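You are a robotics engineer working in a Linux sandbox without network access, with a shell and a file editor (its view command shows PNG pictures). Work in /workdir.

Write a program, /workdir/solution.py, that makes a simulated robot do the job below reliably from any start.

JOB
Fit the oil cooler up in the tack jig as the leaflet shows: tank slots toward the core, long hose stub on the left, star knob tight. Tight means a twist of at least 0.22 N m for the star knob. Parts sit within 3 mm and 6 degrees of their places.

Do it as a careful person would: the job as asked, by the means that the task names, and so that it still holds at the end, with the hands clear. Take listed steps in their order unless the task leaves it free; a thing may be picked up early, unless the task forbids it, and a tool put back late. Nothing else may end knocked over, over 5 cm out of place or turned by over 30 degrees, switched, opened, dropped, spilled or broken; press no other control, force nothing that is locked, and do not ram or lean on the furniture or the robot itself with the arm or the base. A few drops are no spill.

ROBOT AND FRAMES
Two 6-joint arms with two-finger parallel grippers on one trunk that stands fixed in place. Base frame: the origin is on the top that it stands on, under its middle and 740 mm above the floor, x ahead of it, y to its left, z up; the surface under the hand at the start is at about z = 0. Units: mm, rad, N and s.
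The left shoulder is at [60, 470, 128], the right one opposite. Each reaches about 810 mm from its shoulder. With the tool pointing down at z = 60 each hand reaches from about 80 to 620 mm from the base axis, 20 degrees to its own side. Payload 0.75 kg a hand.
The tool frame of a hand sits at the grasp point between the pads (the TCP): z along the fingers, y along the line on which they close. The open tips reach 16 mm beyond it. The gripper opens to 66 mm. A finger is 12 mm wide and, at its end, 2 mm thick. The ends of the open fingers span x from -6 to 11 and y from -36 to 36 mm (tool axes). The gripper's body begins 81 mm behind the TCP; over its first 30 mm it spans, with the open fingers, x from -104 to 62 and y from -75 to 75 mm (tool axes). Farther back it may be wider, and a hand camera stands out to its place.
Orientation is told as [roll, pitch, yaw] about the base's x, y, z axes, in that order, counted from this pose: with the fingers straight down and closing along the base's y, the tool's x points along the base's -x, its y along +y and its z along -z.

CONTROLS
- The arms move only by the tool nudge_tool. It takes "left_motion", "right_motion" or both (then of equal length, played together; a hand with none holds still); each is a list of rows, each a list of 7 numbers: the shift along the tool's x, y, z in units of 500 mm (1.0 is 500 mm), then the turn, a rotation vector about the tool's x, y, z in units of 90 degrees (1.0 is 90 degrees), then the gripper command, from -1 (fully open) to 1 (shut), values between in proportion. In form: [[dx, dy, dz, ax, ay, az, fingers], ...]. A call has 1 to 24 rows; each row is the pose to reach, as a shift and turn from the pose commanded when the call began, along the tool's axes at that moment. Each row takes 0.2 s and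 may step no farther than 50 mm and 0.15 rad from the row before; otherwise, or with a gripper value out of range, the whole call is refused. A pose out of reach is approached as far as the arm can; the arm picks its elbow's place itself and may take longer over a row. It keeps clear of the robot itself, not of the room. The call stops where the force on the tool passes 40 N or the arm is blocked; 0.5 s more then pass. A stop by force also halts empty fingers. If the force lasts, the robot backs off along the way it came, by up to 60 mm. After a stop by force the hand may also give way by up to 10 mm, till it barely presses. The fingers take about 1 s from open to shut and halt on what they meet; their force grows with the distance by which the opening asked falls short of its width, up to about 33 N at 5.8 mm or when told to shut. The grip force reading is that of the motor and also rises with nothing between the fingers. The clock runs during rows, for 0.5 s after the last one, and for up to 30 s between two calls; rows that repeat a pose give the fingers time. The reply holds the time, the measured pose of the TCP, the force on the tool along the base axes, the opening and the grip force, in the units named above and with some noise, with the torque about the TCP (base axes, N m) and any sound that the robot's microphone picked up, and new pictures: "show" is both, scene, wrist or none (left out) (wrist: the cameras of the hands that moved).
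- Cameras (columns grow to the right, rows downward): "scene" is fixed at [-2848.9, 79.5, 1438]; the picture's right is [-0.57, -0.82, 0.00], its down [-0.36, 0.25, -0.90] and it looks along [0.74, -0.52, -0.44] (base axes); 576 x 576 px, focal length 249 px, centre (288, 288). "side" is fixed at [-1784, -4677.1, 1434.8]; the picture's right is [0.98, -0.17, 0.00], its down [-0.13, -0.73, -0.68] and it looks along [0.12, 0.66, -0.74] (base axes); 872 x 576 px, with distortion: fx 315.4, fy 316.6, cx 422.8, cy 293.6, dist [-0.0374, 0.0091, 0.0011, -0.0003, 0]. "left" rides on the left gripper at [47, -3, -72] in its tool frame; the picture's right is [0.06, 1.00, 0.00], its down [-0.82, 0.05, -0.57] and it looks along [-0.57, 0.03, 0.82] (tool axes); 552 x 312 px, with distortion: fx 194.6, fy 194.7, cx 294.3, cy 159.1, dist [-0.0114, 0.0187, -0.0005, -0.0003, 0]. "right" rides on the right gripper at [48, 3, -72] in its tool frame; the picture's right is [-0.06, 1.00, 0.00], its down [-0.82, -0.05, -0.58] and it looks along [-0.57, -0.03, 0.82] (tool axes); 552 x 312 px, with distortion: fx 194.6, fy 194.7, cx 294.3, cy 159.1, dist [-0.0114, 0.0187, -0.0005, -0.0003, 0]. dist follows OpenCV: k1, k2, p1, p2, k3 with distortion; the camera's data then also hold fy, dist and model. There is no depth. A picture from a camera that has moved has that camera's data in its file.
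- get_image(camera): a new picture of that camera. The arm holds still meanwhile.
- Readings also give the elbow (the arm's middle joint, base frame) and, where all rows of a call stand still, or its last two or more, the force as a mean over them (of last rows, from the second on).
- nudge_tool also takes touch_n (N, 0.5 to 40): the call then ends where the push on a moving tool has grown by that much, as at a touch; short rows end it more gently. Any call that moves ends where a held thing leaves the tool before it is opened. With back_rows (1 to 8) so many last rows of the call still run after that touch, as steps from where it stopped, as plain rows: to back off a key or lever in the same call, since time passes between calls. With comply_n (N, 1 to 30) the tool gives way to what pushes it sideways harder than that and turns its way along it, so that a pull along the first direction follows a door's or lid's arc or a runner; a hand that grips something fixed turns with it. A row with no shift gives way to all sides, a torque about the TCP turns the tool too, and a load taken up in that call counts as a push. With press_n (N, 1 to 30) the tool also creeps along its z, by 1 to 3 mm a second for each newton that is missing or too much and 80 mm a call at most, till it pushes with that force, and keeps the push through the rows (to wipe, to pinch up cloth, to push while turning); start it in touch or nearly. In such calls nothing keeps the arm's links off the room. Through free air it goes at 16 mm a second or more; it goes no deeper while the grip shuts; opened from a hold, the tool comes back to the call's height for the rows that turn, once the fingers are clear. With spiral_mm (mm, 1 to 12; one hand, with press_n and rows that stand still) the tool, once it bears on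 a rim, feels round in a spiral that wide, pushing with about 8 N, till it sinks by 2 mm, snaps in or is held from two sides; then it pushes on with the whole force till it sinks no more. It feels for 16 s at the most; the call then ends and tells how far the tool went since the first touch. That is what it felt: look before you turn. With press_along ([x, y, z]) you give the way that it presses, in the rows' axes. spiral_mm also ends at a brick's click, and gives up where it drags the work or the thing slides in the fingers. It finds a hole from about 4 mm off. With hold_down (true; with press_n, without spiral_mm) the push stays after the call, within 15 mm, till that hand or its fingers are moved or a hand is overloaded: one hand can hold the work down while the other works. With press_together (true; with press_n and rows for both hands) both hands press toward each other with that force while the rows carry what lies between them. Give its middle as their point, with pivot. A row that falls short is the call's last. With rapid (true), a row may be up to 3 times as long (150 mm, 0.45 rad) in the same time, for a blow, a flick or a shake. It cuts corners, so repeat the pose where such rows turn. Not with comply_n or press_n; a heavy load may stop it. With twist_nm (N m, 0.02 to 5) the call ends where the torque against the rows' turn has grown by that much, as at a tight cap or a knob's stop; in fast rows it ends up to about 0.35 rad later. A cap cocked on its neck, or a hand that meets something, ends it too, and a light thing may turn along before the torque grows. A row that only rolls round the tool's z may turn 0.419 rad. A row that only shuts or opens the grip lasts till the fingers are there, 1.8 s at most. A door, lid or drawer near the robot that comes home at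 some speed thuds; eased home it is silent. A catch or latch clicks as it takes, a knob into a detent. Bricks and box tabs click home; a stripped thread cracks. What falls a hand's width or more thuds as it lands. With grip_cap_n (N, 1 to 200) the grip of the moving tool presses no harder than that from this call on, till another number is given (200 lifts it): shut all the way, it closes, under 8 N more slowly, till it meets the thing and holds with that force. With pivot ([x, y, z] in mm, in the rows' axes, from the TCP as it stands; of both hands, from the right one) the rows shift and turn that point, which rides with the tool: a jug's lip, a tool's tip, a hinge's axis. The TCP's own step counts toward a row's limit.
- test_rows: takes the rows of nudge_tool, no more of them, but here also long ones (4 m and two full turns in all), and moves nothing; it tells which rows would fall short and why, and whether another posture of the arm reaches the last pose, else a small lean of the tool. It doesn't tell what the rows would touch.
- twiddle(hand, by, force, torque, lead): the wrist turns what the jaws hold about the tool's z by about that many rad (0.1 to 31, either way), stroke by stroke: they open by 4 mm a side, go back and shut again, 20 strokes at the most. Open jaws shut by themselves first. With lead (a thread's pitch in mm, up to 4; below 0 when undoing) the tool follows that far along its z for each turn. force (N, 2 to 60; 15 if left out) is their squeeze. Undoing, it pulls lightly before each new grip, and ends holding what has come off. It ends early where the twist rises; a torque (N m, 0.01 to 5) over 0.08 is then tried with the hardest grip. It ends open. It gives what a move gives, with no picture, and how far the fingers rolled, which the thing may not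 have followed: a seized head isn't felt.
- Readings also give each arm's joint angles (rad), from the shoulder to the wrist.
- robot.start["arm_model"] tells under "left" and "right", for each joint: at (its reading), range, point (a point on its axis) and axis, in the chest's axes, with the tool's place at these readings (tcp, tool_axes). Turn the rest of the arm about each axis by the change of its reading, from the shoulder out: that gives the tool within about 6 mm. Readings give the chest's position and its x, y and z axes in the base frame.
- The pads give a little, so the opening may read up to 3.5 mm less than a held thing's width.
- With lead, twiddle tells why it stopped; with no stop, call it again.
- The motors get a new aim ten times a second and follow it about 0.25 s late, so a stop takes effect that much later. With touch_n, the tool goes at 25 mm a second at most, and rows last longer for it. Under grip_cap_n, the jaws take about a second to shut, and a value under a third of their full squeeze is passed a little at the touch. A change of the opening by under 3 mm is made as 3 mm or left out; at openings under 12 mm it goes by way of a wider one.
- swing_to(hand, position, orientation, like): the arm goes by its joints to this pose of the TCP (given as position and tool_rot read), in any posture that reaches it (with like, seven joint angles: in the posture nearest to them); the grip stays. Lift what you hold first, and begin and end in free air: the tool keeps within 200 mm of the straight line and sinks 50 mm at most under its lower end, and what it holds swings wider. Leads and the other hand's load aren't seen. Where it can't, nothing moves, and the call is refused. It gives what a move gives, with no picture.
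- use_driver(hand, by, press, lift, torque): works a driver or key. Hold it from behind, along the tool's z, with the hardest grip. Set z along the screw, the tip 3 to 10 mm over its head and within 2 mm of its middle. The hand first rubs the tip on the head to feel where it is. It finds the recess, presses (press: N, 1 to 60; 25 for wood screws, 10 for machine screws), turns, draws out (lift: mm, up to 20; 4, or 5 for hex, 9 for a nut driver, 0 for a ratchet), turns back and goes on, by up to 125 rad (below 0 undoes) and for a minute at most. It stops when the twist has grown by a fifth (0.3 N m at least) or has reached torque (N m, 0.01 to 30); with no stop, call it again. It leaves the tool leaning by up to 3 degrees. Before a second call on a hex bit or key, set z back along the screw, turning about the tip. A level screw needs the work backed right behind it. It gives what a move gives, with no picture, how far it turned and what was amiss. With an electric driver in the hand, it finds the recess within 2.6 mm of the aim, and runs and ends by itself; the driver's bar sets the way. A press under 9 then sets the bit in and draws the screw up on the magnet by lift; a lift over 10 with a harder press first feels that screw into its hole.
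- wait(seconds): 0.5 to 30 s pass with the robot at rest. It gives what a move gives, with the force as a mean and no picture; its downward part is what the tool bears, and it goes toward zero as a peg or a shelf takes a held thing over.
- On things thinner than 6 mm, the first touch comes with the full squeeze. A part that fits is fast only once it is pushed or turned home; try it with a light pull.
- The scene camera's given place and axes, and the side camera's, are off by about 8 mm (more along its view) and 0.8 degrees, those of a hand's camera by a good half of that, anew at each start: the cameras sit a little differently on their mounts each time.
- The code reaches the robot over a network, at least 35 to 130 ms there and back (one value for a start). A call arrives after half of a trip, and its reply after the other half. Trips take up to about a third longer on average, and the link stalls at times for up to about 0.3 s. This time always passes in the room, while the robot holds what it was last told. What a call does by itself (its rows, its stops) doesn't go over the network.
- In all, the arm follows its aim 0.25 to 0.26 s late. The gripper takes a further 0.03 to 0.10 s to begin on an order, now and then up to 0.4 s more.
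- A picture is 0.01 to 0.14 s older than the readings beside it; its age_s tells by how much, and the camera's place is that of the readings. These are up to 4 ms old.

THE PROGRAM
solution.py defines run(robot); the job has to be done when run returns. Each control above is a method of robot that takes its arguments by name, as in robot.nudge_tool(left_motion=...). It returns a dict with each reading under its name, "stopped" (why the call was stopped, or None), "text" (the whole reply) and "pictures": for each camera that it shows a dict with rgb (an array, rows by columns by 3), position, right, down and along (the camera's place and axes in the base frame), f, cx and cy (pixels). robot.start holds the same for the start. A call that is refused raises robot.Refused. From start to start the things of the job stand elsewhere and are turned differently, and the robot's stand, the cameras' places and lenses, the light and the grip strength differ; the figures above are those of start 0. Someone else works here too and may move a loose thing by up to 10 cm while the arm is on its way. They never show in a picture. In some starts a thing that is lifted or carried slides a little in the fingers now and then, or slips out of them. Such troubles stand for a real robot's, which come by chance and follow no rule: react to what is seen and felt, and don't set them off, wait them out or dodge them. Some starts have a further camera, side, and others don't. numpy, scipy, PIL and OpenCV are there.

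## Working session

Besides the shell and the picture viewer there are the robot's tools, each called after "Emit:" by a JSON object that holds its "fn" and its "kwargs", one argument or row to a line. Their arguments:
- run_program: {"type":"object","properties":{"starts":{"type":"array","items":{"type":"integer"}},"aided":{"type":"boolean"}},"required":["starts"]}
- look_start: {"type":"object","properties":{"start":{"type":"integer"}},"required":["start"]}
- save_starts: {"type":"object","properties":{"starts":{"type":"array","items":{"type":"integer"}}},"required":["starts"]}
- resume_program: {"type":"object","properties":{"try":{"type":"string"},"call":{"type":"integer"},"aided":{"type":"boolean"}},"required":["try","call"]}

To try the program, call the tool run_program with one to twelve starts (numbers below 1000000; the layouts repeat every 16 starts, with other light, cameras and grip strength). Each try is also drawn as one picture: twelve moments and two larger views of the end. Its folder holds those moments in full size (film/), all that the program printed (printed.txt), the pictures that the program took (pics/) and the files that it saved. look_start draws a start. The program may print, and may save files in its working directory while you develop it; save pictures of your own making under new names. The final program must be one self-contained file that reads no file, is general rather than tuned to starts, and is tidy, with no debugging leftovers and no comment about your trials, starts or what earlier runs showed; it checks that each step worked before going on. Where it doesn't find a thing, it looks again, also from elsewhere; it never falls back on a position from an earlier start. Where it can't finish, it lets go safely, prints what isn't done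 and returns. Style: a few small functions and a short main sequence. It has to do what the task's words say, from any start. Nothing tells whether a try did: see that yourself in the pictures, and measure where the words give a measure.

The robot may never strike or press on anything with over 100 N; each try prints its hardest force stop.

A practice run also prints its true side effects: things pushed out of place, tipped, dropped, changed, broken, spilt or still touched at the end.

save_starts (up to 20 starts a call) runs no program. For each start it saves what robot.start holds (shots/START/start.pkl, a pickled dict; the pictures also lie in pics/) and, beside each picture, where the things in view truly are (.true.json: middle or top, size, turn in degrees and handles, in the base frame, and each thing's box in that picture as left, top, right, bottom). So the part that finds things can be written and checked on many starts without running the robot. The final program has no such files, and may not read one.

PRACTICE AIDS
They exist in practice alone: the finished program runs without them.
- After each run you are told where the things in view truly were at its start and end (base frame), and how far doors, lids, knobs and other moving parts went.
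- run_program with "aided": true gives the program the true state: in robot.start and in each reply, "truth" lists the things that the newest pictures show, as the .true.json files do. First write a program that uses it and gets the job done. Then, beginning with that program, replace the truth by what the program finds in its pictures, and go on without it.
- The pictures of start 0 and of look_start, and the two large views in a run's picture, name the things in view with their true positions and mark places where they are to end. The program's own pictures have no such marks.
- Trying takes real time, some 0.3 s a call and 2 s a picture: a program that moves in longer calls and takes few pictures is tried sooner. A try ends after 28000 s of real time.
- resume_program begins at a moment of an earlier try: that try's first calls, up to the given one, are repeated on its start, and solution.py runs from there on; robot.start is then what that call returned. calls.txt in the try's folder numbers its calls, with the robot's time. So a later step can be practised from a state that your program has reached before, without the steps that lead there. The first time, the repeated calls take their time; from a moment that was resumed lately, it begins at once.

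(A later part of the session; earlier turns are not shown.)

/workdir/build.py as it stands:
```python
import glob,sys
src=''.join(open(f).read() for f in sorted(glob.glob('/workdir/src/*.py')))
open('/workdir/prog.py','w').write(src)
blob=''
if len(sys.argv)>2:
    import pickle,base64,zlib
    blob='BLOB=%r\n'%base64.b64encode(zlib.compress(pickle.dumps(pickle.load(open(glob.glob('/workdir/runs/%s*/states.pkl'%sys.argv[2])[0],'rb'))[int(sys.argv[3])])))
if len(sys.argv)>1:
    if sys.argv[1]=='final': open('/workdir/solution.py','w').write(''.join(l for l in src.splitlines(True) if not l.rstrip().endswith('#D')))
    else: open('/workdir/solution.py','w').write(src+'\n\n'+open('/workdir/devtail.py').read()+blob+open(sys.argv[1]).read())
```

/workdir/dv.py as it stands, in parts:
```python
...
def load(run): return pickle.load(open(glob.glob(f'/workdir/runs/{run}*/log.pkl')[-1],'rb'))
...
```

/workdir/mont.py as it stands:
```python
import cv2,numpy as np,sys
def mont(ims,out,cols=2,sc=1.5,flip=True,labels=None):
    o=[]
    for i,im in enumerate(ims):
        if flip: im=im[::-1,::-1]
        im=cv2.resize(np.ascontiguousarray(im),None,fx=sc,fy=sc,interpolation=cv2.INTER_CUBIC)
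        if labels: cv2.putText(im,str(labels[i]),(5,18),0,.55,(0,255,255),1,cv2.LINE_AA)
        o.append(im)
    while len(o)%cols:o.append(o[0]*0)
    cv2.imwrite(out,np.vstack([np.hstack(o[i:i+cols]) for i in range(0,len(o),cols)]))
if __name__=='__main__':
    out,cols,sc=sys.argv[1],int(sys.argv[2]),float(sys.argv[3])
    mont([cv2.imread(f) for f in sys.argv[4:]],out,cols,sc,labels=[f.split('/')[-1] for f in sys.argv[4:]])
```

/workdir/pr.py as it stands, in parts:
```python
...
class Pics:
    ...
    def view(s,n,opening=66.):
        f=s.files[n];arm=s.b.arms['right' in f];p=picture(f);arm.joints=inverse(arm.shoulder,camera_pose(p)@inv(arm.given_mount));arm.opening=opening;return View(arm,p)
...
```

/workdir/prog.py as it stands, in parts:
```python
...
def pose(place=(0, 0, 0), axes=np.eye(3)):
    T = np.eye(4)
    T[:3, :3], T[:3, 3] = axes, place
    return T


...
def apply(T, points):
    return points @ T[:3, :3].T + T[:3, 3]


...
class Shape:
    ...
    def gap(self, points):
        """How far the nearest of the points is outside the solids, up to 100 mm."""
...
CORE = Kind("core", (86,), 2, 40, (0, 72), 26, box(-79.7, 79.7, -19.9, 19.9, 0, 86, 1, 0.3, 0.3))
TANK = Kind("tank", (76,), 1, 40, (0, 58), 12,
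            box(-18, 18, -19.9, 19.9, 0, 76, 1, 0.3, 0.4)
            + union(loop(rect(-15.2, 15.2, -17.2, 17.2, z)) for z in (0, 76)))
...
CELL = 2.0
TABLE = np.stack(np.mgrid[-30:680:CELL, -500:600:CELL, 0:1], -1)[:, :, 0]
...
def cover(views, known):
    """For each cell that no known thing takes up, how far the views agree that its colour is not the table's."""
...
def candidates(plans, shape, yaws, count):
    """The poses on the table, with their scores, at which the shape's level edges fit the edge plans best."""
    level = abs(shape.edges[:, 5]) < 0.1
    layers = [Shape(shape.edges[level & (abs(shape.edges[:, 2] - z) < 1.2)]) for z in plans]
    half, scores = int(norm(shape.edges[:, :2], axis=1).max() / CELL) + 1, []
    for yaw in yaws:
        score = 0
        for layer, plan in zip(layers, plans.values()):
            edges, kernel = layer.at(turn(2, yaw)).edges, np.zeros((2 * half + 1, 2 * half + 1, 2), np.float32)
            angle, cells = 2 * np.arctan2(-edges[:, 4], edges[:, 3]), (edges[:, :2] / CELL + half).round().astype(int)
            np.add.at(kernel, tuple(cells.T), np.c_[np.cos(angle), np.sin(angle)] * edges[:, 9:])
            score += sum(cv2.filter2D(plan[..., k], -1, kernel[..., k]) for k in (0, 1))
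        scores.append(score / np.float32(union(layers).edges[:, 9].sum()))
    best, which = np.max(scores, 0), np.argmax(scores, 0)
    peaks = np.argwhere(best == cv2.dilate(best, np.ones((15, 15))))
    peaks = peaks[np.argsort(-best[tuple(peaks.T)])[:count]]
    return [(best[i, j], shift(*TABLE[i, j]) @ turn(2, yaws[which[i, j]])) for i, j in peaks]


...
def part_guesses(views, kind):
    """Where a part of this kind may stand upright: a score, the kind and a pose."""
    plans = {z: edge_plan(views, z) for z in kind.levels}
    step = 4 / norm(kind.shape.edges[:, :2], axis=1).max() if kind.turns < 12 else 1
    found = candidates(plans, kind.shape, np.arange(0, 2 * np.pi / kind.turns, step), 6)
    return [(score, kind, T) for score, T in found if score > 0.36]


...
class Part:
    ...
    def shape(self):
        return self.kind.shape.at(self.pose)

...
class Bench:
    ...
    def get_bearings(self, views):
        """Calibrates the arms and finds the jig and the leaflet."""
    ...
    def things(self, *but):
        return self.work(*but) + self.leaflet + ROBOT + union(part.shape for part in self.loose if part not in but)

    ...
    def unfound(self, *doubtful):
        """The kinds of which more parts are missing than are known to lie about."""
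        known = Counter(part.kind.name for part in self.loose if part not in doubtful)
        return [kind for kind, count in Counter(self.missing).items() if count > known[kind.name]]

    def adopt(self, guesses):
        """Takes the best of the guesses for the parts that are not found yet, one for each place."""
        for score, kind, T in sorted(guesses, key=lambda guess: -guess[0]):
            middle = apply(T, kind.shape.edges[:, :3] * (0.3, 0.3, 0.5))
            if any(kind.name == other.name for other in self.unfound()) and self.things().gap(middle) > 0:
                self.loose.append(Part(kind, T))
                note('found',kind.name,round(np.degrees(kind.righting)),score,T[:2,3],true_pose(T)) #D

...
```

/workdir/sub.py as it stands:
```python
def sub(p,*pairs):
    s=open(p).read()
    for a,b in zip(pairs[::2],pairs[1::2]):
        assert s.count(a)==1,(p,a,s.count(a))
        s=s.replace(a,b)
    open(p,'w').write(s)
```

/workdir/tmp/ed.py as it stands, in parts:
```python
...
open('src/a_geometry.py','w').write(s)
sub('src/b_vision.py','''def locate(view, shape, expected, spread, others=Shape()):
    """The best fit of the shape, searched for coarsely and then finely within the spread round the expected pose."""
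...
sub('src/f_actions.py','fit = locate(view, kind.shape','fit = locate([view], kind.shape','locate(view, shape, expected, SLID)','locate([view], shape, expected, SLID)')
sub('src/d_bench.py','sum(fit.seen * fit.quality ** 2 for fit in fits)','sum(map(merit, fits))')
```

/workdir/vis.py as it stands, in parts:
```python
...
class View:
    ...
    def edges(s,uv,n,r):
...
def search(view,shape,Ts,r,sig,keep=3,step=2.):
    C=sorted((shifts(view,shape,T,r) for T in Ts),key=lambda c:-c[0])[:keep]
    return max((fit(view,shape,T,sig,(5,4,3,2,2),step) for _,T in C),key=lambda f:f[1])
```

```bash
cd /workdir && cat dv.py pr.py; ls runs | tail -12; ls shots; grep -n "found\|strays\|place\|close\|TROUBLE\|DROPPED" runs/052_start134/notes.txt | tail -50
```

```text
import sys;sys.path.insert(0,'/workdir')
from prog import *
import pickle,time,json,glob
from mont import mont
np.set_printoptions(suppress=True,linewidth=200,precision=2)
class R:pass
def drawn(view,items,sc=2,box=None,mask=True):
    im=view.image.clip(0,255).astype(np.uint8)[...,::-1].copy()
    if mask: im[view.free==0]=im[view.free==0]//2+np.uint8([50,0,0])
    im=cv2.resize(im,None,fx=sc,fy=sc,interpolation=cv2.INTER_CUBIC)
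    for k,it in enumerate(items):
        _,uv,_,_=view.visible(it[0],it[1],it[2] if len(it)>2 else Shape())
        for u in (uv+.5)*sc-.5: cv2.circle(im,(int(u[0]*16),int(u[1]*16)),12,[(0,255,0),(255,0,255),(255,255,0),(0,255,255)][k%4],-1,cv2.LINE_8,4)
    if box is not None: im=im[int(box[2]*sc):int(box[3]*sc),int(box[0]*sc):int(box[1]*sc)]
    return im
NAMES={'small core':'core','hold-down strap':'strap','foot plate':'foot plate','slotted tank':'tank','tank lid':'lid','long hose stub':'hose stub','short threaded boss':'boss','star knob':'star knob'}
def things(s):
    D={}
    for ss in (s%16,):
      for f in glob.glob(f'/workdir/shots/{ss}/pics/*.true.json'):
        for t in json.load(open(f))['things']: D[(t['name'],*t['centre'])]=t
    return list(D.values())
def truth(s):
    return [(NAMES[t['name']],shift(*t['centre'][:2])@turn(2,np.radians(t['yaw']+90*(t['name']=='hold-down strap')))) for t in things(s) if t['name'] in NAMES]
def load(run): return pickle.load(open(glob.glob(f'/workdir/runs/{run}*/log.pkl')[-1],'rb'))
class Replay:
    def __init__(s,run): s.log=load(run);s.start=s.log[0][2];s.i=0;s.Refused=Exception
    def __getattr__(s,n):
        def f(**k):
            s.i+=1
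            if s.i>=len(s.log) or s.log[s.i][0]!=n: raise EOFError(s.i)
            return s.log[s.i][2]
        return f
def logged_truth(log):
    D={}
    for n,k,o in log:
        t=o.get('truth') or []
        for t in (t['things'] if isinstance(t,dict) else t):
            if t['name'] in NAMES: D[(t['name'],*t['centre'])]=t
    return [(NAMES[t['name']],shift(*t['centre'][:2])@turn(2,np.radians(t['yaw']+90*(t['name']=='hold-down strap')))) for t in D.values()]
# replay from the pics folder of a final run
from dv import *
import prog,os,re
prog.true_pose=lambda T:''
def picture(f):
    p=json.load(open(f[:-4]+'.json'));p['rgb']=cv2.imread(f)[...,::-1].copy();return p
class Pics:
    def __init__(s,run):
        s.dir=glob.glob('/workdir/runs/%s'%run)[0];s.files={int(os.path.basename(f).split('_')[0]):f for f in sorted(glob.glob(s.dir+'/pics/*_[lr]*.png'))}
        st=int(re.search(r'start(\d+)',run)[1]);f='/workdir/shots/%d/start.pkl'%st
        s.start=pickle.load(open(f,'rb'));s.Refused=Exception;s.b=Bench(s)
    def view(s,n,opening=66.):
        f=s.files[n];arm=s.b.arms['right' in f];p=picture(f);arm.joints=inverse(arm.shoulder,camera_pose(p)@inv(arm.given_mount));arm.opening=opening;return View(arm,p)
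    def bearings(s):
        s.survey=[s.view(n) for n in sorted(s.files)[1:19]];s.b.get_bearings(s.survey);s.b.find_parts(s.survey)
046_start132
046_start133
046_start134
046_start135
048_start127
049_start127
050_start131
051_start132
051_start134
051_start135
052_start132
052_start134
0
1
10
11
114
12
121
122
127
13
131
14
15
2
3
4
5
6
7
8
9
16:#40 found tank 0 0.72 [ 400. -256.] ('slotted tank', [401.0, -255.0, 38.0], -162.0, 0)
17:#40 found lid 0 0.70 [508.  56.] ('foot plate', [391.0, 146.0, 8.0], -131.0, 0)
18:#40 found core 0 0.66 [554. 380.] ('small core', [556.0, 378.0, 43.0], -71.0, 0)
19:#40 found foot plate 0 0.64 [ 160. -236.] ('foot plate', [161.0, -234.0, 8.0], 178.0, 0)
20:#40 found foot plate 0 0.61 [390. 146.] ('foot plate', [391.0, 146.0, 8.0], -131.0, 0)
21:#40 found star knob 0 0.48 [ 254. -294.] ('star knob', [254.0, -294.0, 14.0], 24.0, 0)
59:#94 DROPPED 2 core [3.2 0.3 0.7] [([248.0, 54.0, 57.0], -90.0, 1)]
60:#94 TROUBLE dropped on purpose
62:#133 found short boss 0 0.80 [156.  68.] ('short threaded boss', [156.0, 70.0, 12.0], -69.0, 0)
63:#133 found lid 0 0.77 [240. 280.] ('tank lid', [242.0, 280.0, 6.0], -106.0, 0)
64:#133 found long hose stub 0 0.76 [234. 390.] ('long hose stub', [238.0, 391.0, 22.0], 113.0, 0)
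65:#133 found tank 0 0.71 [ 400. -256.] ('slotted tank', [401.0, -255.0, 38.0], -162.0, 0)
66:#133 found strap 0 0.71 [384. -68.] ('hold-down strap', [384.0, -68.0, 5.0], 0.0, 0)
67:#133 found tank 0 0.71 [408. 262.] ('slotted tank', [410.0, 261.0, 38.0], 31.0, 0)
68:#133 found lid 0 0.70 [508.  56.] ('hold-down strap', [384.0, -68.0, 5.0], 0.0, 0)
69:#133 found star knob 0 0.50 [ 254. -296.] ('star knob', [254.0, -294.0, 14.0], 24.0, 0)
70:#133 found core 0 0.44 [ 420. -500.] ('narrow fin', [407.0, -495.0, 5.0], -90.0, 0)
71:#133 strays
75:#142   place [ 419.76 -498.65] 3 ('narrow fin', [407.0, -495.0, 5.0], -90.0, 0)
76:#142    close core 0 76 [0.4  0.25 0.43] [ 424.33 -497.37   -2.85] lean 6 yaw 91
77:#142 found core 0 76.19 [ 424.33 -497.37] ('narrow fin', [407.0, -495.0, 5.0], -90.0, 0)
88:#153 TROUBLE the fingers did not close round the core
90:#194 found short boss 0 0.80 [156.  70.] ('short threaded boss', [156.0, 70.0, 12.0], -69.0, 0)
91:#194 found lid 0 0.76 [240. 280.] ('tank lid', [242.0, 280.0, 6.0], -106.0, 0)
92:#194 found long hose stub 0 0.75 [234. 390.] ('long hose stub', [238.0, 391.0, 22.0], 113.0, 0)
93:#194 found tank 0 0.72 [ 402. -254.] ('slotted tank', [401.0, -255.0, 38.0], -162.0, 0)
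94:#194 found tank 0 0.72 [408. 260.] ('slotted tank', [410.0, 261.0, 38.0], 31.0, 0)
95:#194 found strap 0 0.72 [384. -68.] ('hold-down strap', [384.0, -68.0, 5.0], 0.0, 0)
96:#194 found lid 0 0.70 [510.  56.] ('hold-down strap', [384.0, -68.0, 5.0], 0.0, 0)
97:#194 found core 0 0.48 [ 428. -500.] ('narrow fin', [407.0, -495.0, 5.0], -90.0, 0)
98:#194 found star knob 0 0.46 [ 254. -294.] ('star knob', [254.0, -294.0, 14.0], 24.0, 0)
99:#194 strays
103:#203   place [ 427.51 -499.1 ] 3 ('narrow fin', [407.0, -495.0, 5.0], -90.0, 0)
104:#203    close core 0 74 [0.42 0.24 0.42] [ 430.52 -500.53   -2.05] lean 4 yaw 91
105:#203 found core 0 73.70 [ 430.52 -500.53] ('narrow fin', [407.0, -495.0, 5.0], -90.0, 0)
116:#214 TROUBLE the fingers did not close round the core
118:#255 found short boss 0 0.81 [154.  68.] ('short threaded boss', [156.0, 70.0, 12.0], -69.0, 0)
119:#255 found lid 0 0.76 [240. 280.] ('tank lid', [242.0, 280.0, 6.0], -106.0, 0)
120:#255 found long hose stub 0 0.75 [234. 390.] ('long hose stub', [238.0, 391.0, 22.0], 113.0, 0)
121:#255 found strap 0 0.72 [384. -68.] ('hold-down strap', [384.0, -68.0, 5.0], 0.0, 0)
122:#255 found tank 0 0.71 [ 400. -256.] ('slotted tank', [401.0, -255.0, 38.0], -162.0, 0)
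123:#255 found tank 0 0.71 [408. 260.] ('slotted tank', [410.0, 261.0, 38.0], 31.0, 0)
124:#255 found lid 0 0.69 [508.  56.] ('hold-down strap', [384.0, -68.0, 5.0], 0.0, 0)
125:#255 found star knob 0 0.49 [ 254. -294.] ('star knob', [254.0, -294.0, 14.0], 24.0, 0)
126:#255 found core 0 0.45 [ 422. -500.] ('narrow fin', [407.0, -495.0, 5.0], -90.0, 0)
127:#255 strays
131:#264   place [ 422.88 -499.65] 3 ('narrow fin', [407.0, -495.0, 5.0], -90.0, 0)
132:#264    close core 0 86 [0.23 0.47 0.48] [ 428.14 -489.68   -1.08] lean 4 yaw 91
133:#264 found core 0 85.74 [ 428.14 -489.68] ('narrow fin', [407.0, -495.0, 5.0], -90.0, 0)
137:#267 TROUBLE the core is not where it was seen
```

```bash
cd /workdir && export OMP_NUM_THREADS=1 OPENBLAS_NUM_THREADS=1 && python3 build.py && cat > t_false.py <<'E'
from pr import *
import prog
prog.note=lambda *a:None
prog.NOTES=['']
def bare_share(b,kind,T):
    cells=((apply(T,kind.shape.edges[:,:3]*0.7)-TABLE[0,0])[:,:2]/CELL).round().astype(int).clip(0,np.subtract(b.bare.shape,1))
    return b.bare[tuple(cells.T)].mean()
for run in sys.argv[1:]:
    t=time.time()
    st=int(re.search(r'start(\d+)',run)[1])
    p=Pics.__new__(Pics);p.dir=glob.glob('/workdir/runs/%s'%run)[0];p.files={int(os.path.basename(f).split('_')[0]):f for f in sorted(glob.glob(p.dir+'/pics/*_[lr]*.png'))}
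    p.start=pickle.load(open('/workdir/shots/%d/start.pkl'%(st if os.path.exists('/workdir/shots/%d'%st) else st%16),'rb'));p.Refused=Exception;p.b=b=Bench(p)
    try:
        p.survey=[p.view(n) for n in sorted(p.files)[1:19]];b.get_bearings(p.survey)
    except Exception as e: print(run,'fail',e);continue
    G=[g for k in b.unfound() for g in part_guesses(p.survey,k)];b.adopt(G)
    b.bare=cover(p.survey,b.things())<0.6
    true=[(k.name[:5],round(float(s),2),round(bare_share(b,k,T),2)) for s,k,T in G if any(q.pose is T for q in b.loose)]
    false=[(k.name[:5],round(float(s),2),T[:2,3].tolist(),round(bare_share(b,k,T),2)) for s,k,T in G if b.things().gap(apply(T,k.shape.edges[:,:3]*(.3,.3,.5)))>0]
    print(run,round(time.time()-t),'min true bare',min(x[2] for x in true),'core',[x[1] for x in true if x[0]=='core'],'n',len(true),'\n  false',false,flush=True)
E
timeout 150 python3 t_false.py 046_start134 046_start127 046_start131 046_start124 046_start125 046_start126 046_start128 046_start129
```

```text
046_start134 30 min true bare 1.0 core [0.66] n 11 
  false [('core', 0.49, [426.0, -500.0], np.float64(0.52)), ('core', 0.45, [516.0, 368.0], np.float64(1.0)), ('core', 0.39, [386.0, -494.0], np.float64(0.52)), ('core', 0.38, [466.0, -500.0], np.float64(0.94)), ('tank', 0.5, [294.0, 598.0], np.float64(1.0)), ('tank', 0.36, [-30.0, -70.0], np.float64(1.0))]
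046_start127 31 min true bare 1.0 core [0.67] n 11 
  false [('core', 0.42, [424.0, -500.0], np.float64(0.5)), ('core', 0.37, [464.0, -492.0], np.float64(0.93)), ('core', 0.37, [464.0, -466.0], np.float64(0.97)), ('tank', 0.45, [302.0, 598.0], np.float64(1.0)), ('tank', 0.37, [-30.0, 86.0], np.float64(1.0))]
046_start131 31 min true bare 1.0 core [0.76] n 11 
  false [('core', 0.4, [428.0, -500.0], np.float64(0.5)), ('core', 0.38, [462.0, -492.0], np.float64(0.93)), ('core', 0.37, [426.0, -466.0], np.float64(0.62)), ('core', 0.36, [398.0, -494.0], np.float64(0.48)), ('tank', 0.41, [298.0, 598.0], np.float64(1.0)), ('tank', 0.37, [334.0, 598.0], np.float64(1.0))]
046_start124 29 min true bare 1.0 core [0.7] n 11 
  false [('core', 0.5, [432.0, -494.0], np.float64(0.5)), ('core', 0.41, [472.0, -496.0], np.float64(0.94)), ('tank', 0.36, [298.0, 598.0], np.float64(1.0))]
```

```bash
cd /workdir && cat runs/0[345]*/notes.txt | grep -E "found (tank|core) 0 0\.[0-9]+ " | grep -E "slotted tank|small core" | awk '{print $3,$5}' | sort | uniq -c | awk '{printf "%s %s x%s; ", $2,$3,$1}'; echo; cat runs/0[345]*/notes.txt | grep -E "found (tank|core) 0 0\.[345]" | head -20
```

```text
core 0.62 x1; core 0.64 x2; core 0.65 x2; core 0.66 x3; core 0.67 x6; core 0.68 x5; core 0.69 x5; core 0.70 x4; core 0.71 x3; core 0.73 x4; core 0.74 x1; core 0.75 x3; core 0.76 x2; core 0.77 x2; core 0.79 x1; tank 0.65 x1; tank 0.66 x1; tank 0.67 x4; tank 0.68 x3; tank 0.69 x5; tank 0.70 x15; tank 0.71 x25; tank 0.72 x26; tank 0.73 x12; tank 0.74 x6; tank 0.75 x1; tank 0.76 x2; 
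#133 found core 0 0.44 [ 420. -500.] ('narrow fin', [407.0, -495.0, 5.0], -90.0, 0)
#194 found core 0 0.48 [ 428. -500.] ('narrow fin', [407.0, -495.0, 5.0], -90.0, 0)
#255 found core 0 0.45 [ 422. -500.] ('narrow fin', [407.0, -495.0, 5.0], -90.0, 0)
```

```bash
cd /workdir && export OMP_NUM_THREADS=1 OPENBLAS_NUM_THREADS=1 && python3 - <<'E'
from sub import sub
sub('src/b_vision.py','''            score += sum(cv2.filter2D(plan[..., k], -1, kernel[..., k]) for k in (0, 1))''','''            score += sum(cv2.filter2D(plan[..., k], -1, kernel[..., k], borderType=cv2.BORDER_CONSTANT) for k in (0, 1))''')
sub('src/d_bench.py','''    """Where a part of this kind may stand upright: a score, the kind and a pose."""''','''    """Where a part of this kind may stand upright: a score, the kind and a pose.  Plain boxes have to fit better."""''')
sub('src/d_bench.py','''if score > 0.36]''','''if score > (0.52 if kind in (CORE, TANK) else 0.36)]''')
E
python3 build.py && awk 'length>120' prog.py | grep -v '#D$'; timeout 100 python3 t_false.py 046_start135 046_start124; python3 build.py x_hover.py
```

```text
046_start135 32 min true bare 1.0 core [0.73] n 11 
  false []
046_start124 32 min true bare 1.0 core [0.7] n 11 
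  false []
```

Emit:
{"fn": "run_program", "kwargs": {
  "starts": [134],
  "aided": true
}}

```text
start 134: the program ran to its end; ended at 1395 s after 729 calls; force stops 0; side effects: none; picture: runs/053_start134/film.png
truly, at the start (base frame, mm): small core middle [556.0, 378.0, 43.0], turned -71.0 degrees; hold-down strap middle [384.0, -68.0, 5.0], turned 0.0 degrees; foot plate middle [391.0, 146.0, 8.0], turned -131.0 degrees; slotted tank middle [410.0, 261.0, 38.0], turned 31.0 degrees; tank lid middle [242.0, 280.0, 6.0], turned -106.0 degrees; slotted tank middle [401.0, -255.0, 38.0], turned -162.0 degrees; tank lid middle [510.0, 55.0, 6.0], turned 126.0 degrees; long hose stub middle [238.0, 391.0, 22.0], turned 113.0 degrees; star knob middle [254.0, -294.0, 14.0], turned 24.0 degrees; tack jig middle [271.0, 50.0, 61.0], turned -90.0 degrees; leaflet middle [676.0, -48.0, 133.0], turned -93.0 degrees
truly, at the end (base frame, mm): small core middle [249.0, 49.0, 55.0], turned -90.0 degrees; hold-down strap middle [282.0, 50.0, 103.0], turned -90.0 degrees; slotted tank middle [249.0, 148.0, 54.0], turned 90.0 degrees; tank lid middle [249.0, 148.0, 92.0], turned -90.0 degrees; slotted tank middle [248.0, -49.0, 54.0], turned -90.0 degrees; tank lid middle [248.0, -49.0, 92.0], turned 90.0 degrees; long hose stub middle [250.0, 149.0, 112.0], turned 25.0 degrees; short threaded boss middle [249.0, -49.0, 102.0], turned 18.0 degrees; star knob middle [290.0, 50.0, 122.0], turned 61.0 degrees; wide fin middle [247.0, -495.0, 5.0], turned -90.0 degrees; wide fin middle [332.0, -495.0, 5.0], turned -90.0 degrees; narrow fin middle [407.0, -495.0, 5.0], turned -90.0 degrees; long bar middle [460.0, -495.0, 5.0], turned -90.0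 degrees; long bar middle [505.0, -495.0, 5.0], turned -90.0 degrees; brazing fixture middle [260.0, -730.0, 47.0], turned -90.0 degrees; graphite block middle [423.0, -730.0, 5.0], turned -90.0 degrees
#100 DROPPED 2 core [5.  0.3 6. ] [([239.0, 55.0, 70.0], -90.0, 13)]
Trouble: dropped on purpose.
#246 DROPPED 5 lid [-0.   1.7  3.8] [([249.0, 148.0, 92.0], -90.0, 0), ([510.0, 55.0, 6.0], 126.0, 0)]
Trouble: dropped on purpose.
Trouble: the lid is not where it was seen.
Trouble: the fingers did not close round the lid.
#468 DROPPED 7 long hose stub [-1.5  1.2  3.5] [([249.0, 148.0, 112.0], 54.0, 0)]
Trouble: dropped on purpose.
#576 DROPPED 9 strap [-0.8  1.4  0.2] [([282.0, 50.0, 103.0], -90.0, 0)]
Trouble: dropped on purpose.
The oil cooler is fitted up and the star knob is tight.
t 1394.9 calls 730 cpu 219
```

```bash
cd /workdir && awk '/DROPPED 2/,/DROPPED 7/' runs/053_start134/notes.txt | grep -vE "found (short|long|strap|star|tank 0 0)|route|  err|held q|align" | cut -c1-210 | head -110
```

```text
#100 DROPPED 2 core [5.  0.3 6. ] [([239.0, 55.0, 70.0], -90.0, 13)]
#100 TROUBLE dropped on purpose
#139 follow [np.float64(0.43586496213219683), np.float64(0.4358351791693884)] [ 0.1 -0.   0.  -0.  -0.  -0.1]
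#139 found lid 0 0.77 [240. 280.] ('tank lid', [242.0, 280.0, 6.0], -106.0, 0)
#139 found lid 0 0.70 [510.  56.] ('hold-down strap', [384.0, -68.0, 5.0], 0.0, 0)
#139 strays
#148   look [247.12  49.16  12.  ] 3 ('tack jig', [271.0, 50.0, 61.0], -90.0, 0)
#148    close core 0 245 [0.41 0.81 0.77] [241.66  56.23  28.61] lean 9 yaw 91
#157   look [248.   2.   0.] 3 ('foot plate', [248.0, -62.0, 20.0], -90.0, 0)
#157    close core 0 36 [0.18 0.35 0.13] [244.58   2.88  15.72] lean 19 yaw 92
#166   look [244.  98.   0.] 3 ('small core', [239.0, 55.0, 70.0], -90.0, 13)
#166    close core 0 52 [0.17 0.37 0.3 ] [243.1   95.94  16.06] lean 12 yaw 85
#166 ON JIG 0 False 22.43 [241.66  56.23  28.61] ('small core', [239.0, 55.0, 70.0], -90.0, 13)
#166 PLAN core left 17.52 tilt 0 [247.12  49.16  12.  ]
#169 spot core left q 0.80 128 moved [ 0.7 -0.  -0.5 -0.1  0.  -0.1] at [241.72  56.91  28.19] ('small core', [239.0, 55.0, 70.0], -90.0, 13)
#171   down err [-0.7  0.3  0.6  0.   0.1 -0.1]
#173   width 40.30 40 [-1.   0.6  1.2  0.2 -0.   0.1]
#181 SEATED core [ 1.9 -0.1  2.4 -0.2 -1.3  0.2] 4.24 ('small core', [248.0, 51.0, 57.0], -90.0, 1)
#183    [183 nudge_tool] stopped in row 2 (left hand): it sank and bears again, or is held from two sides; the commanded pose is now the measured one ['the left tool went since the first touch: [0.4, -1.3, -1.5
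#185 FELT core [-1.6 -0.3  0.4  0.   0.1 -0. ] 1.65 ('small core', [249.0, 49.0, 55.0], -90.0, 0)
#189 FINAL core q 0.88 [-1.6 -0.1  0.6  0.   0.3 -0. ] 1.62 ('small core', [249.0, 49.0, 55.0], -90.0, 0)
#192 spot tank right q 0.64 158 moved [ 2.1  0.2 -0.8  0.  -0.1  0.2] at [ 399.65 -255.92   -0.78] ('slotted tank', [401.0, -255.0, 38.0], -162.0, 0)
#192 SLOTS 0.00 0.06 yaw -161.48 ('slotted tank', [401.0, -255.0, 38.0], -162.0, 0)
#195 spot tank left q 0.52 156 moved [ 0.2 -1.   0.5  0.  -0.1  0.3] at [406.88 262.19   0.49] ('slotted tank', [410.0, 261.0, 38.0], 31.0, 0)
#195 SLOTS 0.09 0.00 yaw 32.11 ('slotted tank', [410.0, 261.0, 38.0], 31.0, 0)
#195 PLAN tank left 22.33 tilt 0 [246.61 148.16  16.  ]
#198 spot tank left q 0.79 157 moved [-0.5 -0.4  0.4 -0.1 -0.2 -0. ] at [406.66 261.63   0.86] ('slotted tank', [410.0, 261.0, 38.0], 31.0, 0)
#200   down err [ 1.5 -1.  -0.2  0.   0.3 -0.4]
#202   width 39.30 40 [ 1.3 -1.5 -0.1  0.1  0.2 -0.6]
#211 SEATED tank [-0.7 -0.7  0.3 -0.2 -0.3 -0.1] 0.95 ('foot plate', [249.0, 162.0, 20.0], 90.0, 0)
#215 FINAL tank q 0.74 [-0.8 -0.9  0.2 -0.2 -0.  -0. ] 1.20 ('foot plate', [249.0, 161.0, 20.0], 90.0, 0)
#215 PLAN tank right 30.10 tilt 0 [247.63 -49.84  16.  ]
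#218 spot tank right q 0.73 156 moved [ 0.1  0.2  0.2  0.1 -0.1  0.1] at [ 399.67 -256.16   -0.54] ('slotted tank', [401.0, -255.0, 38.0], -162.0, 0)
#220   down err [ 0.   0.5 -0.5 -0.  -0.1 -0.3]
#222   width 39.30 40 [ 0.5  0.3 -0.5 -0.   0.1 -0.3]
#229 SEATED tank [-0.1 -0.2  0.4 -0.  -0.3 -0.2] 0.48 ('foot plate', [248.0, -62.0, 20.0], -90.0, 0)
#233 FINAL tank q 0.73 [ 0.4 -0.3 -0.1  0.  -0.3 -0.3] 0.53 ('foot plate', [248.0, -62.0, 20.0], -90.0, 0)
#233 PLAN lid left 28.87 tilt 0 [246.97 148.26  86.  ]
#237 spot lid left q 0.80 111 moved [ 0.5  1.1 -0.4 -0.  -0.2 -0.4] at [238.9  280.27  -0.39] ('tank lid', [242.0, 280.0, 6.0], -106.0, 0)
#239   down err [ 0.3  1.6 -0.4 -0.1  0.4 -0.1]
#241   width 39.50 40 [ 0.4  2.  -0.6 -0.2  0.5 -0.7]
#246 DROPPED 5 lid [-0.   1.7  3.8] [([249.0, 148.0, 92.0], -90.0, 0), ([510.0, 55.0, 6.0], 126.0, 0)]
#246 TROUBLE dropped on purpose
#285 follow [np.float64(0.4548978800976001), np.float64(0.4546790276357679)] [ 0.2  0.   0.  -0.  -0.   0.1]
#285 found lid 0 0.70 [510.  56.] ('hold-down strap', [384.0, -68.0, 5.0], 0.0, 0)
#285 strays [510.  56.]
#294   place [510.  56.] 3 ('tank lid', [503.0, 114.0, 6.0], 136.0, 0)
#294    close lid 0 9 [0.17 0.17 0.16] [509.75  70.18   2.28] lean 4 yaw 134
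#294    close lid 106 20 [0.15 0.14 0.16] [504.71  70.7    3.42] lean 9 yaw 37
#294 found lid 0 0 [509.53  55.56] ('tank lid', [503.0, 114.0, 6.0], 136.0, 0)
#303   look [246.99 148.29  86.  ] 3 ('tank lid', [249.0, 148.0, 92.0], -90.0, 0)
#303    close lid 0 151 [0.74 0.58 0.67] [246.98 147.3   86.11] lean 1 yaw 91
#303    close lid 0 147 [0.73 0.57 0.67] [247.02 147.31  86.29] lean 1 yaw 90
#303    close lid 106 109 [0.3  0.37 0.34] [247.71 146.45  93.91] lean 3 yaw 90
#303 ON JIG 0 True 1.00 [246.98 147.3   86.11] ('tank lid', [249.0, 148.0, 92.0], -90.0, 0)
#303 PLAN lid left 63.68 tilt -12 [247.84 -50.41  86.01]
#305 spot lid left q 0.10 105 moved [ -0.2 -12.6   0.2   0.   -0.    0.9] at [499.15  48.47   0.25] ('tank lid', [503.0, 114.0, 6.0], 136.0, 0)
#305 TROUBLE the lid is not where it was seen
#344 follow [np.float64(0.522891312625428), np.float64(0.5227371440445406)] [-0.1 -0.2  0.   0.  -0.   0. ]
#344 found lid 0 0.70 [502. 114.] ('tank lid', [503.0, 114.0, 6.0], 136.0, 0)
#344 strays [502. 114.]
#353   place [502. 114.] 3 ('tank lid', [503.0, 114.0, 6.0], 136.0, 0)
#353    close lid 0 165 [0.75 0.66 0.68] [502.05 115.17   1.76] lean 0 yaw 137
#353    close lid 106 98 [0.32 0.34 0.29] [495.31 114.4    1.03] lean 3 yaw 137
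#353 found lid 0 164.71 [502.05 115.17] ('tank lid', [503.0, 114.0, 6.0], 136.0, 0)
#353 PLAN lid left 65.62 tilt 0 [247.75 -50.66  86.  ]
#356 spot lid left q 0.59 111 moved [ 0.2  0.1  1.9 -0.1 -0.   0.2] at [501.83 115.21   1.93] ('tank lid', [503.0, 114.0, 6.0], 136.0, 0)
#359   down err [-1.2  0.9 -0.6  0.  -0.1  0.1]
#361   width 0.00 40 [-2.   1.1 -4.3  0.  -0.   0.1]
#361 TROUBLE the fingers did not close round the lid
#402 follow [np.float64(0.5236506121365545), np.float64(0.5237112856994105)] [-0.1 -0.1 -0.   0.   0.  -0. ]
#402 found lid 0 0.71 [502. 114.] ('tank lid', [503.0, 114.0, 6.0], 136.0, 0)
#402 strays [-14. -74.] [502. 114.]
#411   place [502. 114.] 3 ('tank lid', [503.0, 114.0, 6.0], 136.0, 0)
#411    close lid 0 156 [0.72 0.66 0.66] [502.07 115.2    1.57] lean 1 yaw 137
#411    close lid 106 89 [0.28 0.34 0.29] [495.19 114.24   0.69] lean 3 yaw 136
#411   place [-14. -74.] 0 ('slotted tank', [248.0, -50.0, 54.0], -90.0, 0)
#411 found lid 0 156.09 [502.07 115.2 ] ('tank lid', [503.0, 114.0, 6.0], 136.0, 0)
#411 PLAN lid left 69.48 tilt 15 [ 118.25 -112.03   -0.  ]
#414 spot lid left q 0.61 111 moved [ 1.6 -0.2  2.2 -0.1 -0.1  0.3] at [501.07 116.45   2.16] ('tank lid', [503.0, 114.0, 6.0], 136.0, 0)
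#416 spot lid left q 0.63 111 moved [ 0.1  0.1  0.3 -0.1 -0.1 -0.1] at [500.98 116.47   2.42] ('tank lid', [503.0, 114.0, 6.0], 136.0, 0)
#418   down err [-0.9  0.6  0.1 -0.1 -0.2  0. ]
#420   width 39.30 40 [-0.   1.1  0.2 -0.1  0.1 -0.3]
#428 PLAN lid right 28.22 tilt 0 [247.64 -50.78  86.  ]
#432 spot lid right q 0.70 111 moved [ 1.8  0.5 -0.8  0.  -0.2  0.4] at [ 118.11 -114.58   -0.76] ('tank lid', [118.0, -111.0, 6.0], 45.0, 0)
#434 spot lid right q 0.72 111 moved [-0.  -0.   0.1  0.  -0.2 -0.1] at [ 118.13 -114.54   -0.68] ('tank lid', [118.0, -111.0, 6.0], 45.0, 0)
#436   down err [ 1.   0.8 -0.5  0.1 -0.1 -0.2]
#438   width 39.30 40 [ 1.8  0.4 -0.4  0.2  0.  -0.2]
#440   below tank 0.74 64 [-0.2  0.1 -0.1  0.   0.1 -0. ]
#450 SEATED lid [-1.5 -0.4 -0.5  0.   1.   0. ] 1.54 ('tank lid', [248.0, -49.0, 92.0], 90.0, 0)
#454 FINAL lid q 0.62 [-1.  -0.2 -0.6  0.4  0.5 -0.2] 1.06 ('tank lid', [248.0, -49.0, 92.0], 90.0, 0)
#454 PLAN long hose stub left 12.90 tilt 0 [246.7  147.36  90.  ]
#457 spot long hose stub left q 0.55 87 moved [ 0.7 -0.  -0.5 -0.2  0.  -0. ] at [233.52 390.76  -0.49] ('long hose stub', [238.0, 391.0, 22.0], 113.0, 0)
#459 spot long hose stub left q 0.57 87 moved [ 0.  -0.1 -0.2 -0.1  0.  -0. ] at [233.55 390.81  -0.7 ] ('long hose stub', [238.0, 391.0, 22.0], 113.0, 0)
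#461   down err [-0.   0.8 -0.4 -0.2 -0.   0.1]
#463   width 17.40 18.80 [-0.1  0.4 -0.5 -0.3 -0.1 -0.1]
#468 DROPPED 7 long hose stub [-1.5  1.2  3.5] [([249.0, 148.0, 112.0], 54.0, 0)]
```

```bash
cd /workdir && export OMP_NUM_THREADS=1 OPENBLAS_NUM_THREADS=1 && python3 build.py final && awk 'length>120' solution.py; grep -nE '#D|note\(|NOTES|true_pose|shown\(|open\(|imwrite|truth' solution.py; python3 -m pyflakes solution.py 2>&1 | head; python3 -c "import solution; print('ok')"; wc -l solution.py; cp solution.py old/final_054.py; rm -rf old/src_054; cp -r src old/src_054; sed -n 1,30p solution.py
```

```text
python3.13: No module named pyflakes
ok
1469 solution.py
"""Fits the oil cooler up in its tack jig, guided by the two hand cameras.

Every thing is a wire model that is fitted to the edges in the pictures.  The fingers and the jig calibrate
the cameras and the arms.  Poses are 4 x 4 matrices in the base frame; lengths are in mm, angles in rad.
"""
from collections import Counter, namedtuple
from contextlib import suppress
from copy import copy
from functools import cached_property, lru_cache
from itertools import pairwise, product

import cv2
import numpy as np
from numpy.linalg import inv, norm, solve
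from scipy.spatial import ConvexHull
from scipy.spatial.transform import Rotation


class Trouble(Exception):
    """A step did not work."""


# ---------------------------------------------------------------- poses

def pose(place=(0, 0, 0), axes=np.eye(3)):
    T = np.eye(4)
    T[:3, :3], T[:3, 3] = axes, place
    return T
```

Emit:
{"fn": "run_program", "kwargs": {
  "starts": [136,137,138,139]
}}

```text
start 136: the program ran to its end; ended at 920 s after 465 calls; force stops 0; side effects: none; picture: runs/054_start136/film.png
truly, at the start (base frame, mm): small core middle [508.0, 405.0, 43.0], turned 88.0 degrees; hold-down strap middle [239.0, -150.0, 5.0], turned 103.0 degrees; foot plate middle [89.0, 198.0, 8.0], turned -113.0 degrees; slotted tank middle [366.0, 259.0, 38.0], turned 137.0 degrees; tank lid middle [402.0, 379.0, 6.0], turned -147.0 degrees; foot plate middle [390.0, -219.0, 8.0], turned 12.0 degrees; slotted tank middle [276.0, -278.0, 38.0], turned 47.0 degrees; tank lid middle [462.0, -12.0, 6.0], turned -82.0 degrees; long hose stub middle [257.0, 279.0, 22.0], turned 123.0 degrees; short threaded boss middle [158.0, -336.0, 12.0], turned -44.0 degrees; star knob middle [367.0, -324.0, 14.0], turned -170.0 degrees; tack jig middle [271.0, 50.0, 61.0], turned -90.0 degrees; leaflet middle [671.0, -42.0, 133.0], turned -109.0 degrees
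truly, at the end (base frame, mm): small core middle [248.0, 50.0, 55.0], turned 90.0 degrees; hold-down strap middle [281.0, 52.0, 103.0], turned -90.0 degrees; foot plate middle [248.0, 162.0, 20.0], turned 91.0 degrees; slotted tank middle [249.0, 150.0, 54.0], turned 90.0 degrees; tank lid middle [248.0, 150.0, 92.0], turned 90.0 degrees; foot plate middle [248.0, -62.0, 20.0], turned -90.0 degrees; slotted tank middle [247.0, -49.0, 54.0], turned -90.0 degrees; tank lid middle [247.0, -49.0, 92.0], turned 90.0 degrees; long hose stub middle [249.0, 150.0, 112.0], turned 67.0 degrees; short threaded boss middle [247.0, -50.0, 102.0], turned -44.0 degrees; star knob middle [290.0, 51.0, 122.0], turned -82.0 degrees; wide fin middle [247.0, -495.0, 5.0], turned -90.0 degrees; wide fin middle [332.0, -495.0, 5.0], turned -90.0 degrees; narrow fin middle [407.0, -495.0, 5.0], turned -90.0 degrees; long bar middle [460.0, -495.0, 5.0], turned -90.0 degrees; short bar middle [355.0, -685.0, 5.0], turned 0.0 degrees
Trouble: the long hose stub is not where it was seen.
The oil cooler is fitted up and the star knob is tight.

start 137: the program ran to its end; ended at 926 s after 461 calls; force stops 0; side effects: none; picture: runs/054_start137/film.png
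truly, at the start (base frame, mm): small core middle [511.0, 368.0, 43.0], turned 76.0 degrees; hold-down strap middle [327.0, -168.0, 5.0], turned -68.0 degrees; foot plate middle [367.0, 208.0, 8.0], turned 16.0 degrees; slotted tank middle [340.0, 425.0, 38.0], turned -22.0 degrees; tank lid middle [363.0, 21.0, 6.0], turned -52.0 degrees; foot plate middle [482.0, -29.0, 8.0], turned -59.0 degrees; slotted tank middle [361.0, -80.0, 38.0], turned -153.0 degrees; short threaded boss middle [275.0, -93.0, 12.0], turned 94.0 degrees; star knob middle [290.0, -280.0, 14.0], turned 149.0 degrees; tack jig middle [221.0, 100.0, 61.0], turned -90.0 degrees; leaflet middle [675.0, 78.0, 133.0], turned -89.0 degrees
truly, at the end (base frame, mm): small core middle [199.0, 99.0, 55.0], turned -90.0 degrees; hold-down strap middle [232.0, 100.0, 103.0], turned 90.0 degrees; foot plate middle [199.0, 212.0, 20.0], turned 91.0 degrees; slotted tank middle [200.0, 199.0, 54.0], turned 90.0 degrees; tank lid middle [199.0, 199.0, 92.0], turned -90.0 degrees; foot plate middle [198.0, -12.0, 20.0], turned -90.0 degrees; slotted tank middle [197.0, 1.0, 54.0], turned -90.0 degrees; tank lid middle [197.0, 1.0, 92.0], turned 90.0 degrees; short threaded boss middle [197.0, 1.0, 102.0], turned 94.0 degrees; star knob middle [240.0, 100.0, 122.0], turned -81.0 degrees; wide fin middle [197.0, -445.0, 5.0], turned -90.0 degrees; wide fin middle [282.0, -445.0, 5.0], turned -90.0 degrees; narrow fin middle [357.0, -445.0, 5.0], turned -90.0 degrees; long bar middle [410.0, -445.0, 5.0], turned -90.0 degrees; short bar middle [305.0, -635.0, 5.0], turned 0.0 degrees; long bar middle [455.0, -445.0, 5.0], turned -90.0 degrees
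Trouble: the strap has left the hand.
The oil cooler is fitted up and the star knob is tight.

start 138: the program ran to its end; ended at 916 s after 481 calls; force stops 0; side effects: none; picture: runs/054_start138/film.png
truly, at the start (base frame, mm): small core middle [458.0, 251.0, 43.0], turned 17.0 degrees; hold-down strap middle [460.0, -49.0, 5.0], turned 126.0 degrees; foot plate middle [348.0, 97.0, 8.0], turned -163.0 degrees; slotted tank middle [215.0, 430.0, 38.0], turned -22.0 degrees; tank lid middle [337.0, 316.0, 6.0], turned -94.0 degrees; foot plate middle [381.0, -200.0, 8.0], turned 43.0 degrees; slotted tank middle [363.0, -71.0, 38.0], turned 92.0 degrees; tank lid middle [358.0, 24.0, 6.0], turned 47.0 degrees; short threaded boss middle [289.0, -256.0, 12.0], turned 42.0 degrees; star knob middle [256.0, -171.0, 14.0], turned -88.0 degrees; tack jig middle [221.0, 100.0, 61.0], turned -90.0 degrees; leaflet middle [687.0, 106.0, 133.0], turned -88.0 degrees
truly, at the end (base frame, mm): small core middle [198.0, 100.0, 55.0], turned -90.0 degrees; hold-down strap middle [231.0, 101.0, 103.0], turned -90.0 degrees; slotted tank middle [199.0, 198.0, 54.0], turned 90.0 degrees; foot plate middle [199.0, -12.0, 20.0], turned -90.0 degrees; slotted tank middle [199.0, 1.0, 54.0], turned -90.0 degrees; tank lid middle [198.0, 1.0, 92.0], turned -90.0 degrees; short threaded boss middle [198.0, 1.0, 102.0], turned 100.0 degrees; star knob middle [240.0, 100.0, 122.0], turned 65.0 degrees; wide fin middle [282.0, -445.0, 5.0], turned -90.0 degrees; wide fin middle [197.0, -445.0, 5.0], turned -90.0 degrees; narrow fin middle [357.0, -445.0, 5.0], turned -90.0 degrees; long bar middle [410.0, -445.0, 5.0], turned -90.0 degrees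; short bar middle [305.0, -635.0, 5.0], turned 0.0 degrees; long bar middle [455.0, -445.0, 5.0], turned -90.0 degrees; brazing fixture middle [210.0, -680.0, 47.0], turned -90.0 degrees; graphite block middle [373.0, -680.0, 5.0], turned -90.0 degrees
Trouble: the fingers did not close round the star knob.
The oil cooler is fitted up and the star knob is tight.

start 139: the program ran to its end; ended at 811 s after 415 calls; force stops 0; side effects: none; picture: runs/054_start139/film.png
truly, at the start (base frame, mm): small core middle [547.0, 292.0, 43.0], turned 63.0 degrees; hold-down strap middle [508.0, -13.0, 5.0], turned 100.0 degrees; foot plate middle [426.0, 281.0, 8.0], turned -11.0 degrees; slotted tank middle [254.0, 278.0, 38.0], turned -70.0 degrees; foot plate middle [48.0, -140.0, 8.0], turned 21.0 degrees; slotted tank middle [293.0, -166.0, 38.0], turned -41.0 degrees; tank lid middle [423.0, 39.0, 6.0], turned -169.0 degrees; short threaded boss middle [366.0, -217.0, 12.0], turned -66.0 degrees; star knob middle [427.0, -315.0, 14.0], turned 136.0 degrees; tack jig middle [271.0, 50.0, 61.0], turned -90.0 degrees; leaflet middle [744.0, 28.0, 133.0], turned -90.0 degrees
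truly, at the end (base frame, mm): small core middle [247.0, 50.0, 55.0], turned 90.0 degrees; hold-down strap middle [281.0, 50.0, 103.0], turned -90.0 degrees; slotted tank middle [248.0, 150.0, 54.0], turned 90.0 degrees; tank lid middle [248.0, 150.0, 92.0], turned 90.0 degrees; foot plate middle [248.0, -62.0, 20.0], turned -90.0 degrees; slotted tank middle [248.0, -49.0, 54.0], turned -90.0 degrees; tank lid middle [247.0, -48.0, 92.0], turned -90.0 degrees; long hose stub middle [249.0, 150.0, 112.0], turned 145.0 degrees; short threaded boss middle [247.0, -48.0, 102.0], turned -8.0 degrees; star knob middle [290.0, 50.0, 122.0], turned -176.0 degrees; wide fin middle [247.0, -495.0, 5.0], turned -90.0 degrees; wide fin middle [332.0, -495.0, 5.0], turned -90.0 degrees; narrow fin middle [407.0, -495.0, 5.0], turned -90.0 degrees; long bar middle [460.0, -495.0, 5.0], turned -90.0 degrees; long bar middle [505.0, -495.0, 5.0], turned -90.0 degrees; short bar middle [355.0, -685.0, 5.0], turned 0.0 degrees
The oil cooler is fitted up and the star knob is tight.
```

```bash
cd /workdir && cat cr2.py; ls runs/054_start137 runs/054_start137/film; ls runs/054_start137/pics/*.png | tail -3; python3 - <<'E'
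import cv2,glob,numpy as np
rows=[]
for s in (136,137,138,139):
    fs=sorted(glob.glob(f'runs/054_start{s}/pics/*_[lr]*.png'),key=lambda f:int(f.split('/')[-1].split('_')[0]))
    ims=[cv2.imread(f) for f in (fs[-3],fs[-2],fs[-1])]
    r=np.hstack(ims);cv2.putText(r,str(s),(5,25),0,.8,(0,255,0),2);rows.append(r)
cv2.imwrite('tmp/m.png',np.vstack(rows))
E
```

```text
import sys,cv2,glob,numpy as np
# cr2.py run x0 x1 y0 y1 scale n... crops from the pics folder
run=glob.glob('/workdir/runs/%s*'%sys.argv[1])[0];x0,x1,y0,y1=map(int,sys.argv[2:6]);sc=float(sys.argv[6]);ims=[]
for n in sys.argv[7:]:
    im=cv2.imread(glob.glob('%s/pics/%03d_*.png'%(run,int(n)))[0])[y0:y1,x0:x1]
    im=cv2.resize((255*(im/max(np.percentile(im,99),1)).clip(0,1)**.8).astype(np.uint8),None,fx=sc,fy=sc,interpolation=cv2.INTER_CUBIC)
    cv2.putText(im,n,(5,20),0,0.7,(0,255,255),2);ims.append(im)
c=max(1,1500//ims[0].shape[1]);c=min(c,len(ims))
while len(ims)%c:ims.append(ims[0]*0)
cv2.imwrite('/workdir/tmp/m.png',np.vstack([np.hstack(ims[i:i+c]) for i in range(0,len(ims),c)]))
runs/054_start137:
calls.txt
film
film.png
pics
printed.txt
solution.py

runs/054_start137/film:
00_0s.png
01_26s.png
02_84s.png
03_128s.png
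04_165s.png
05_214s.png
06_280s.png
07_346s.png
08_432s.png
09_603s.png
10_748s.png
11_926s.png
runs/054_start137/pics/442_left.png
runs/054_start137/pics/446_left.png
runs/054_start137/pics/505_left.png
```

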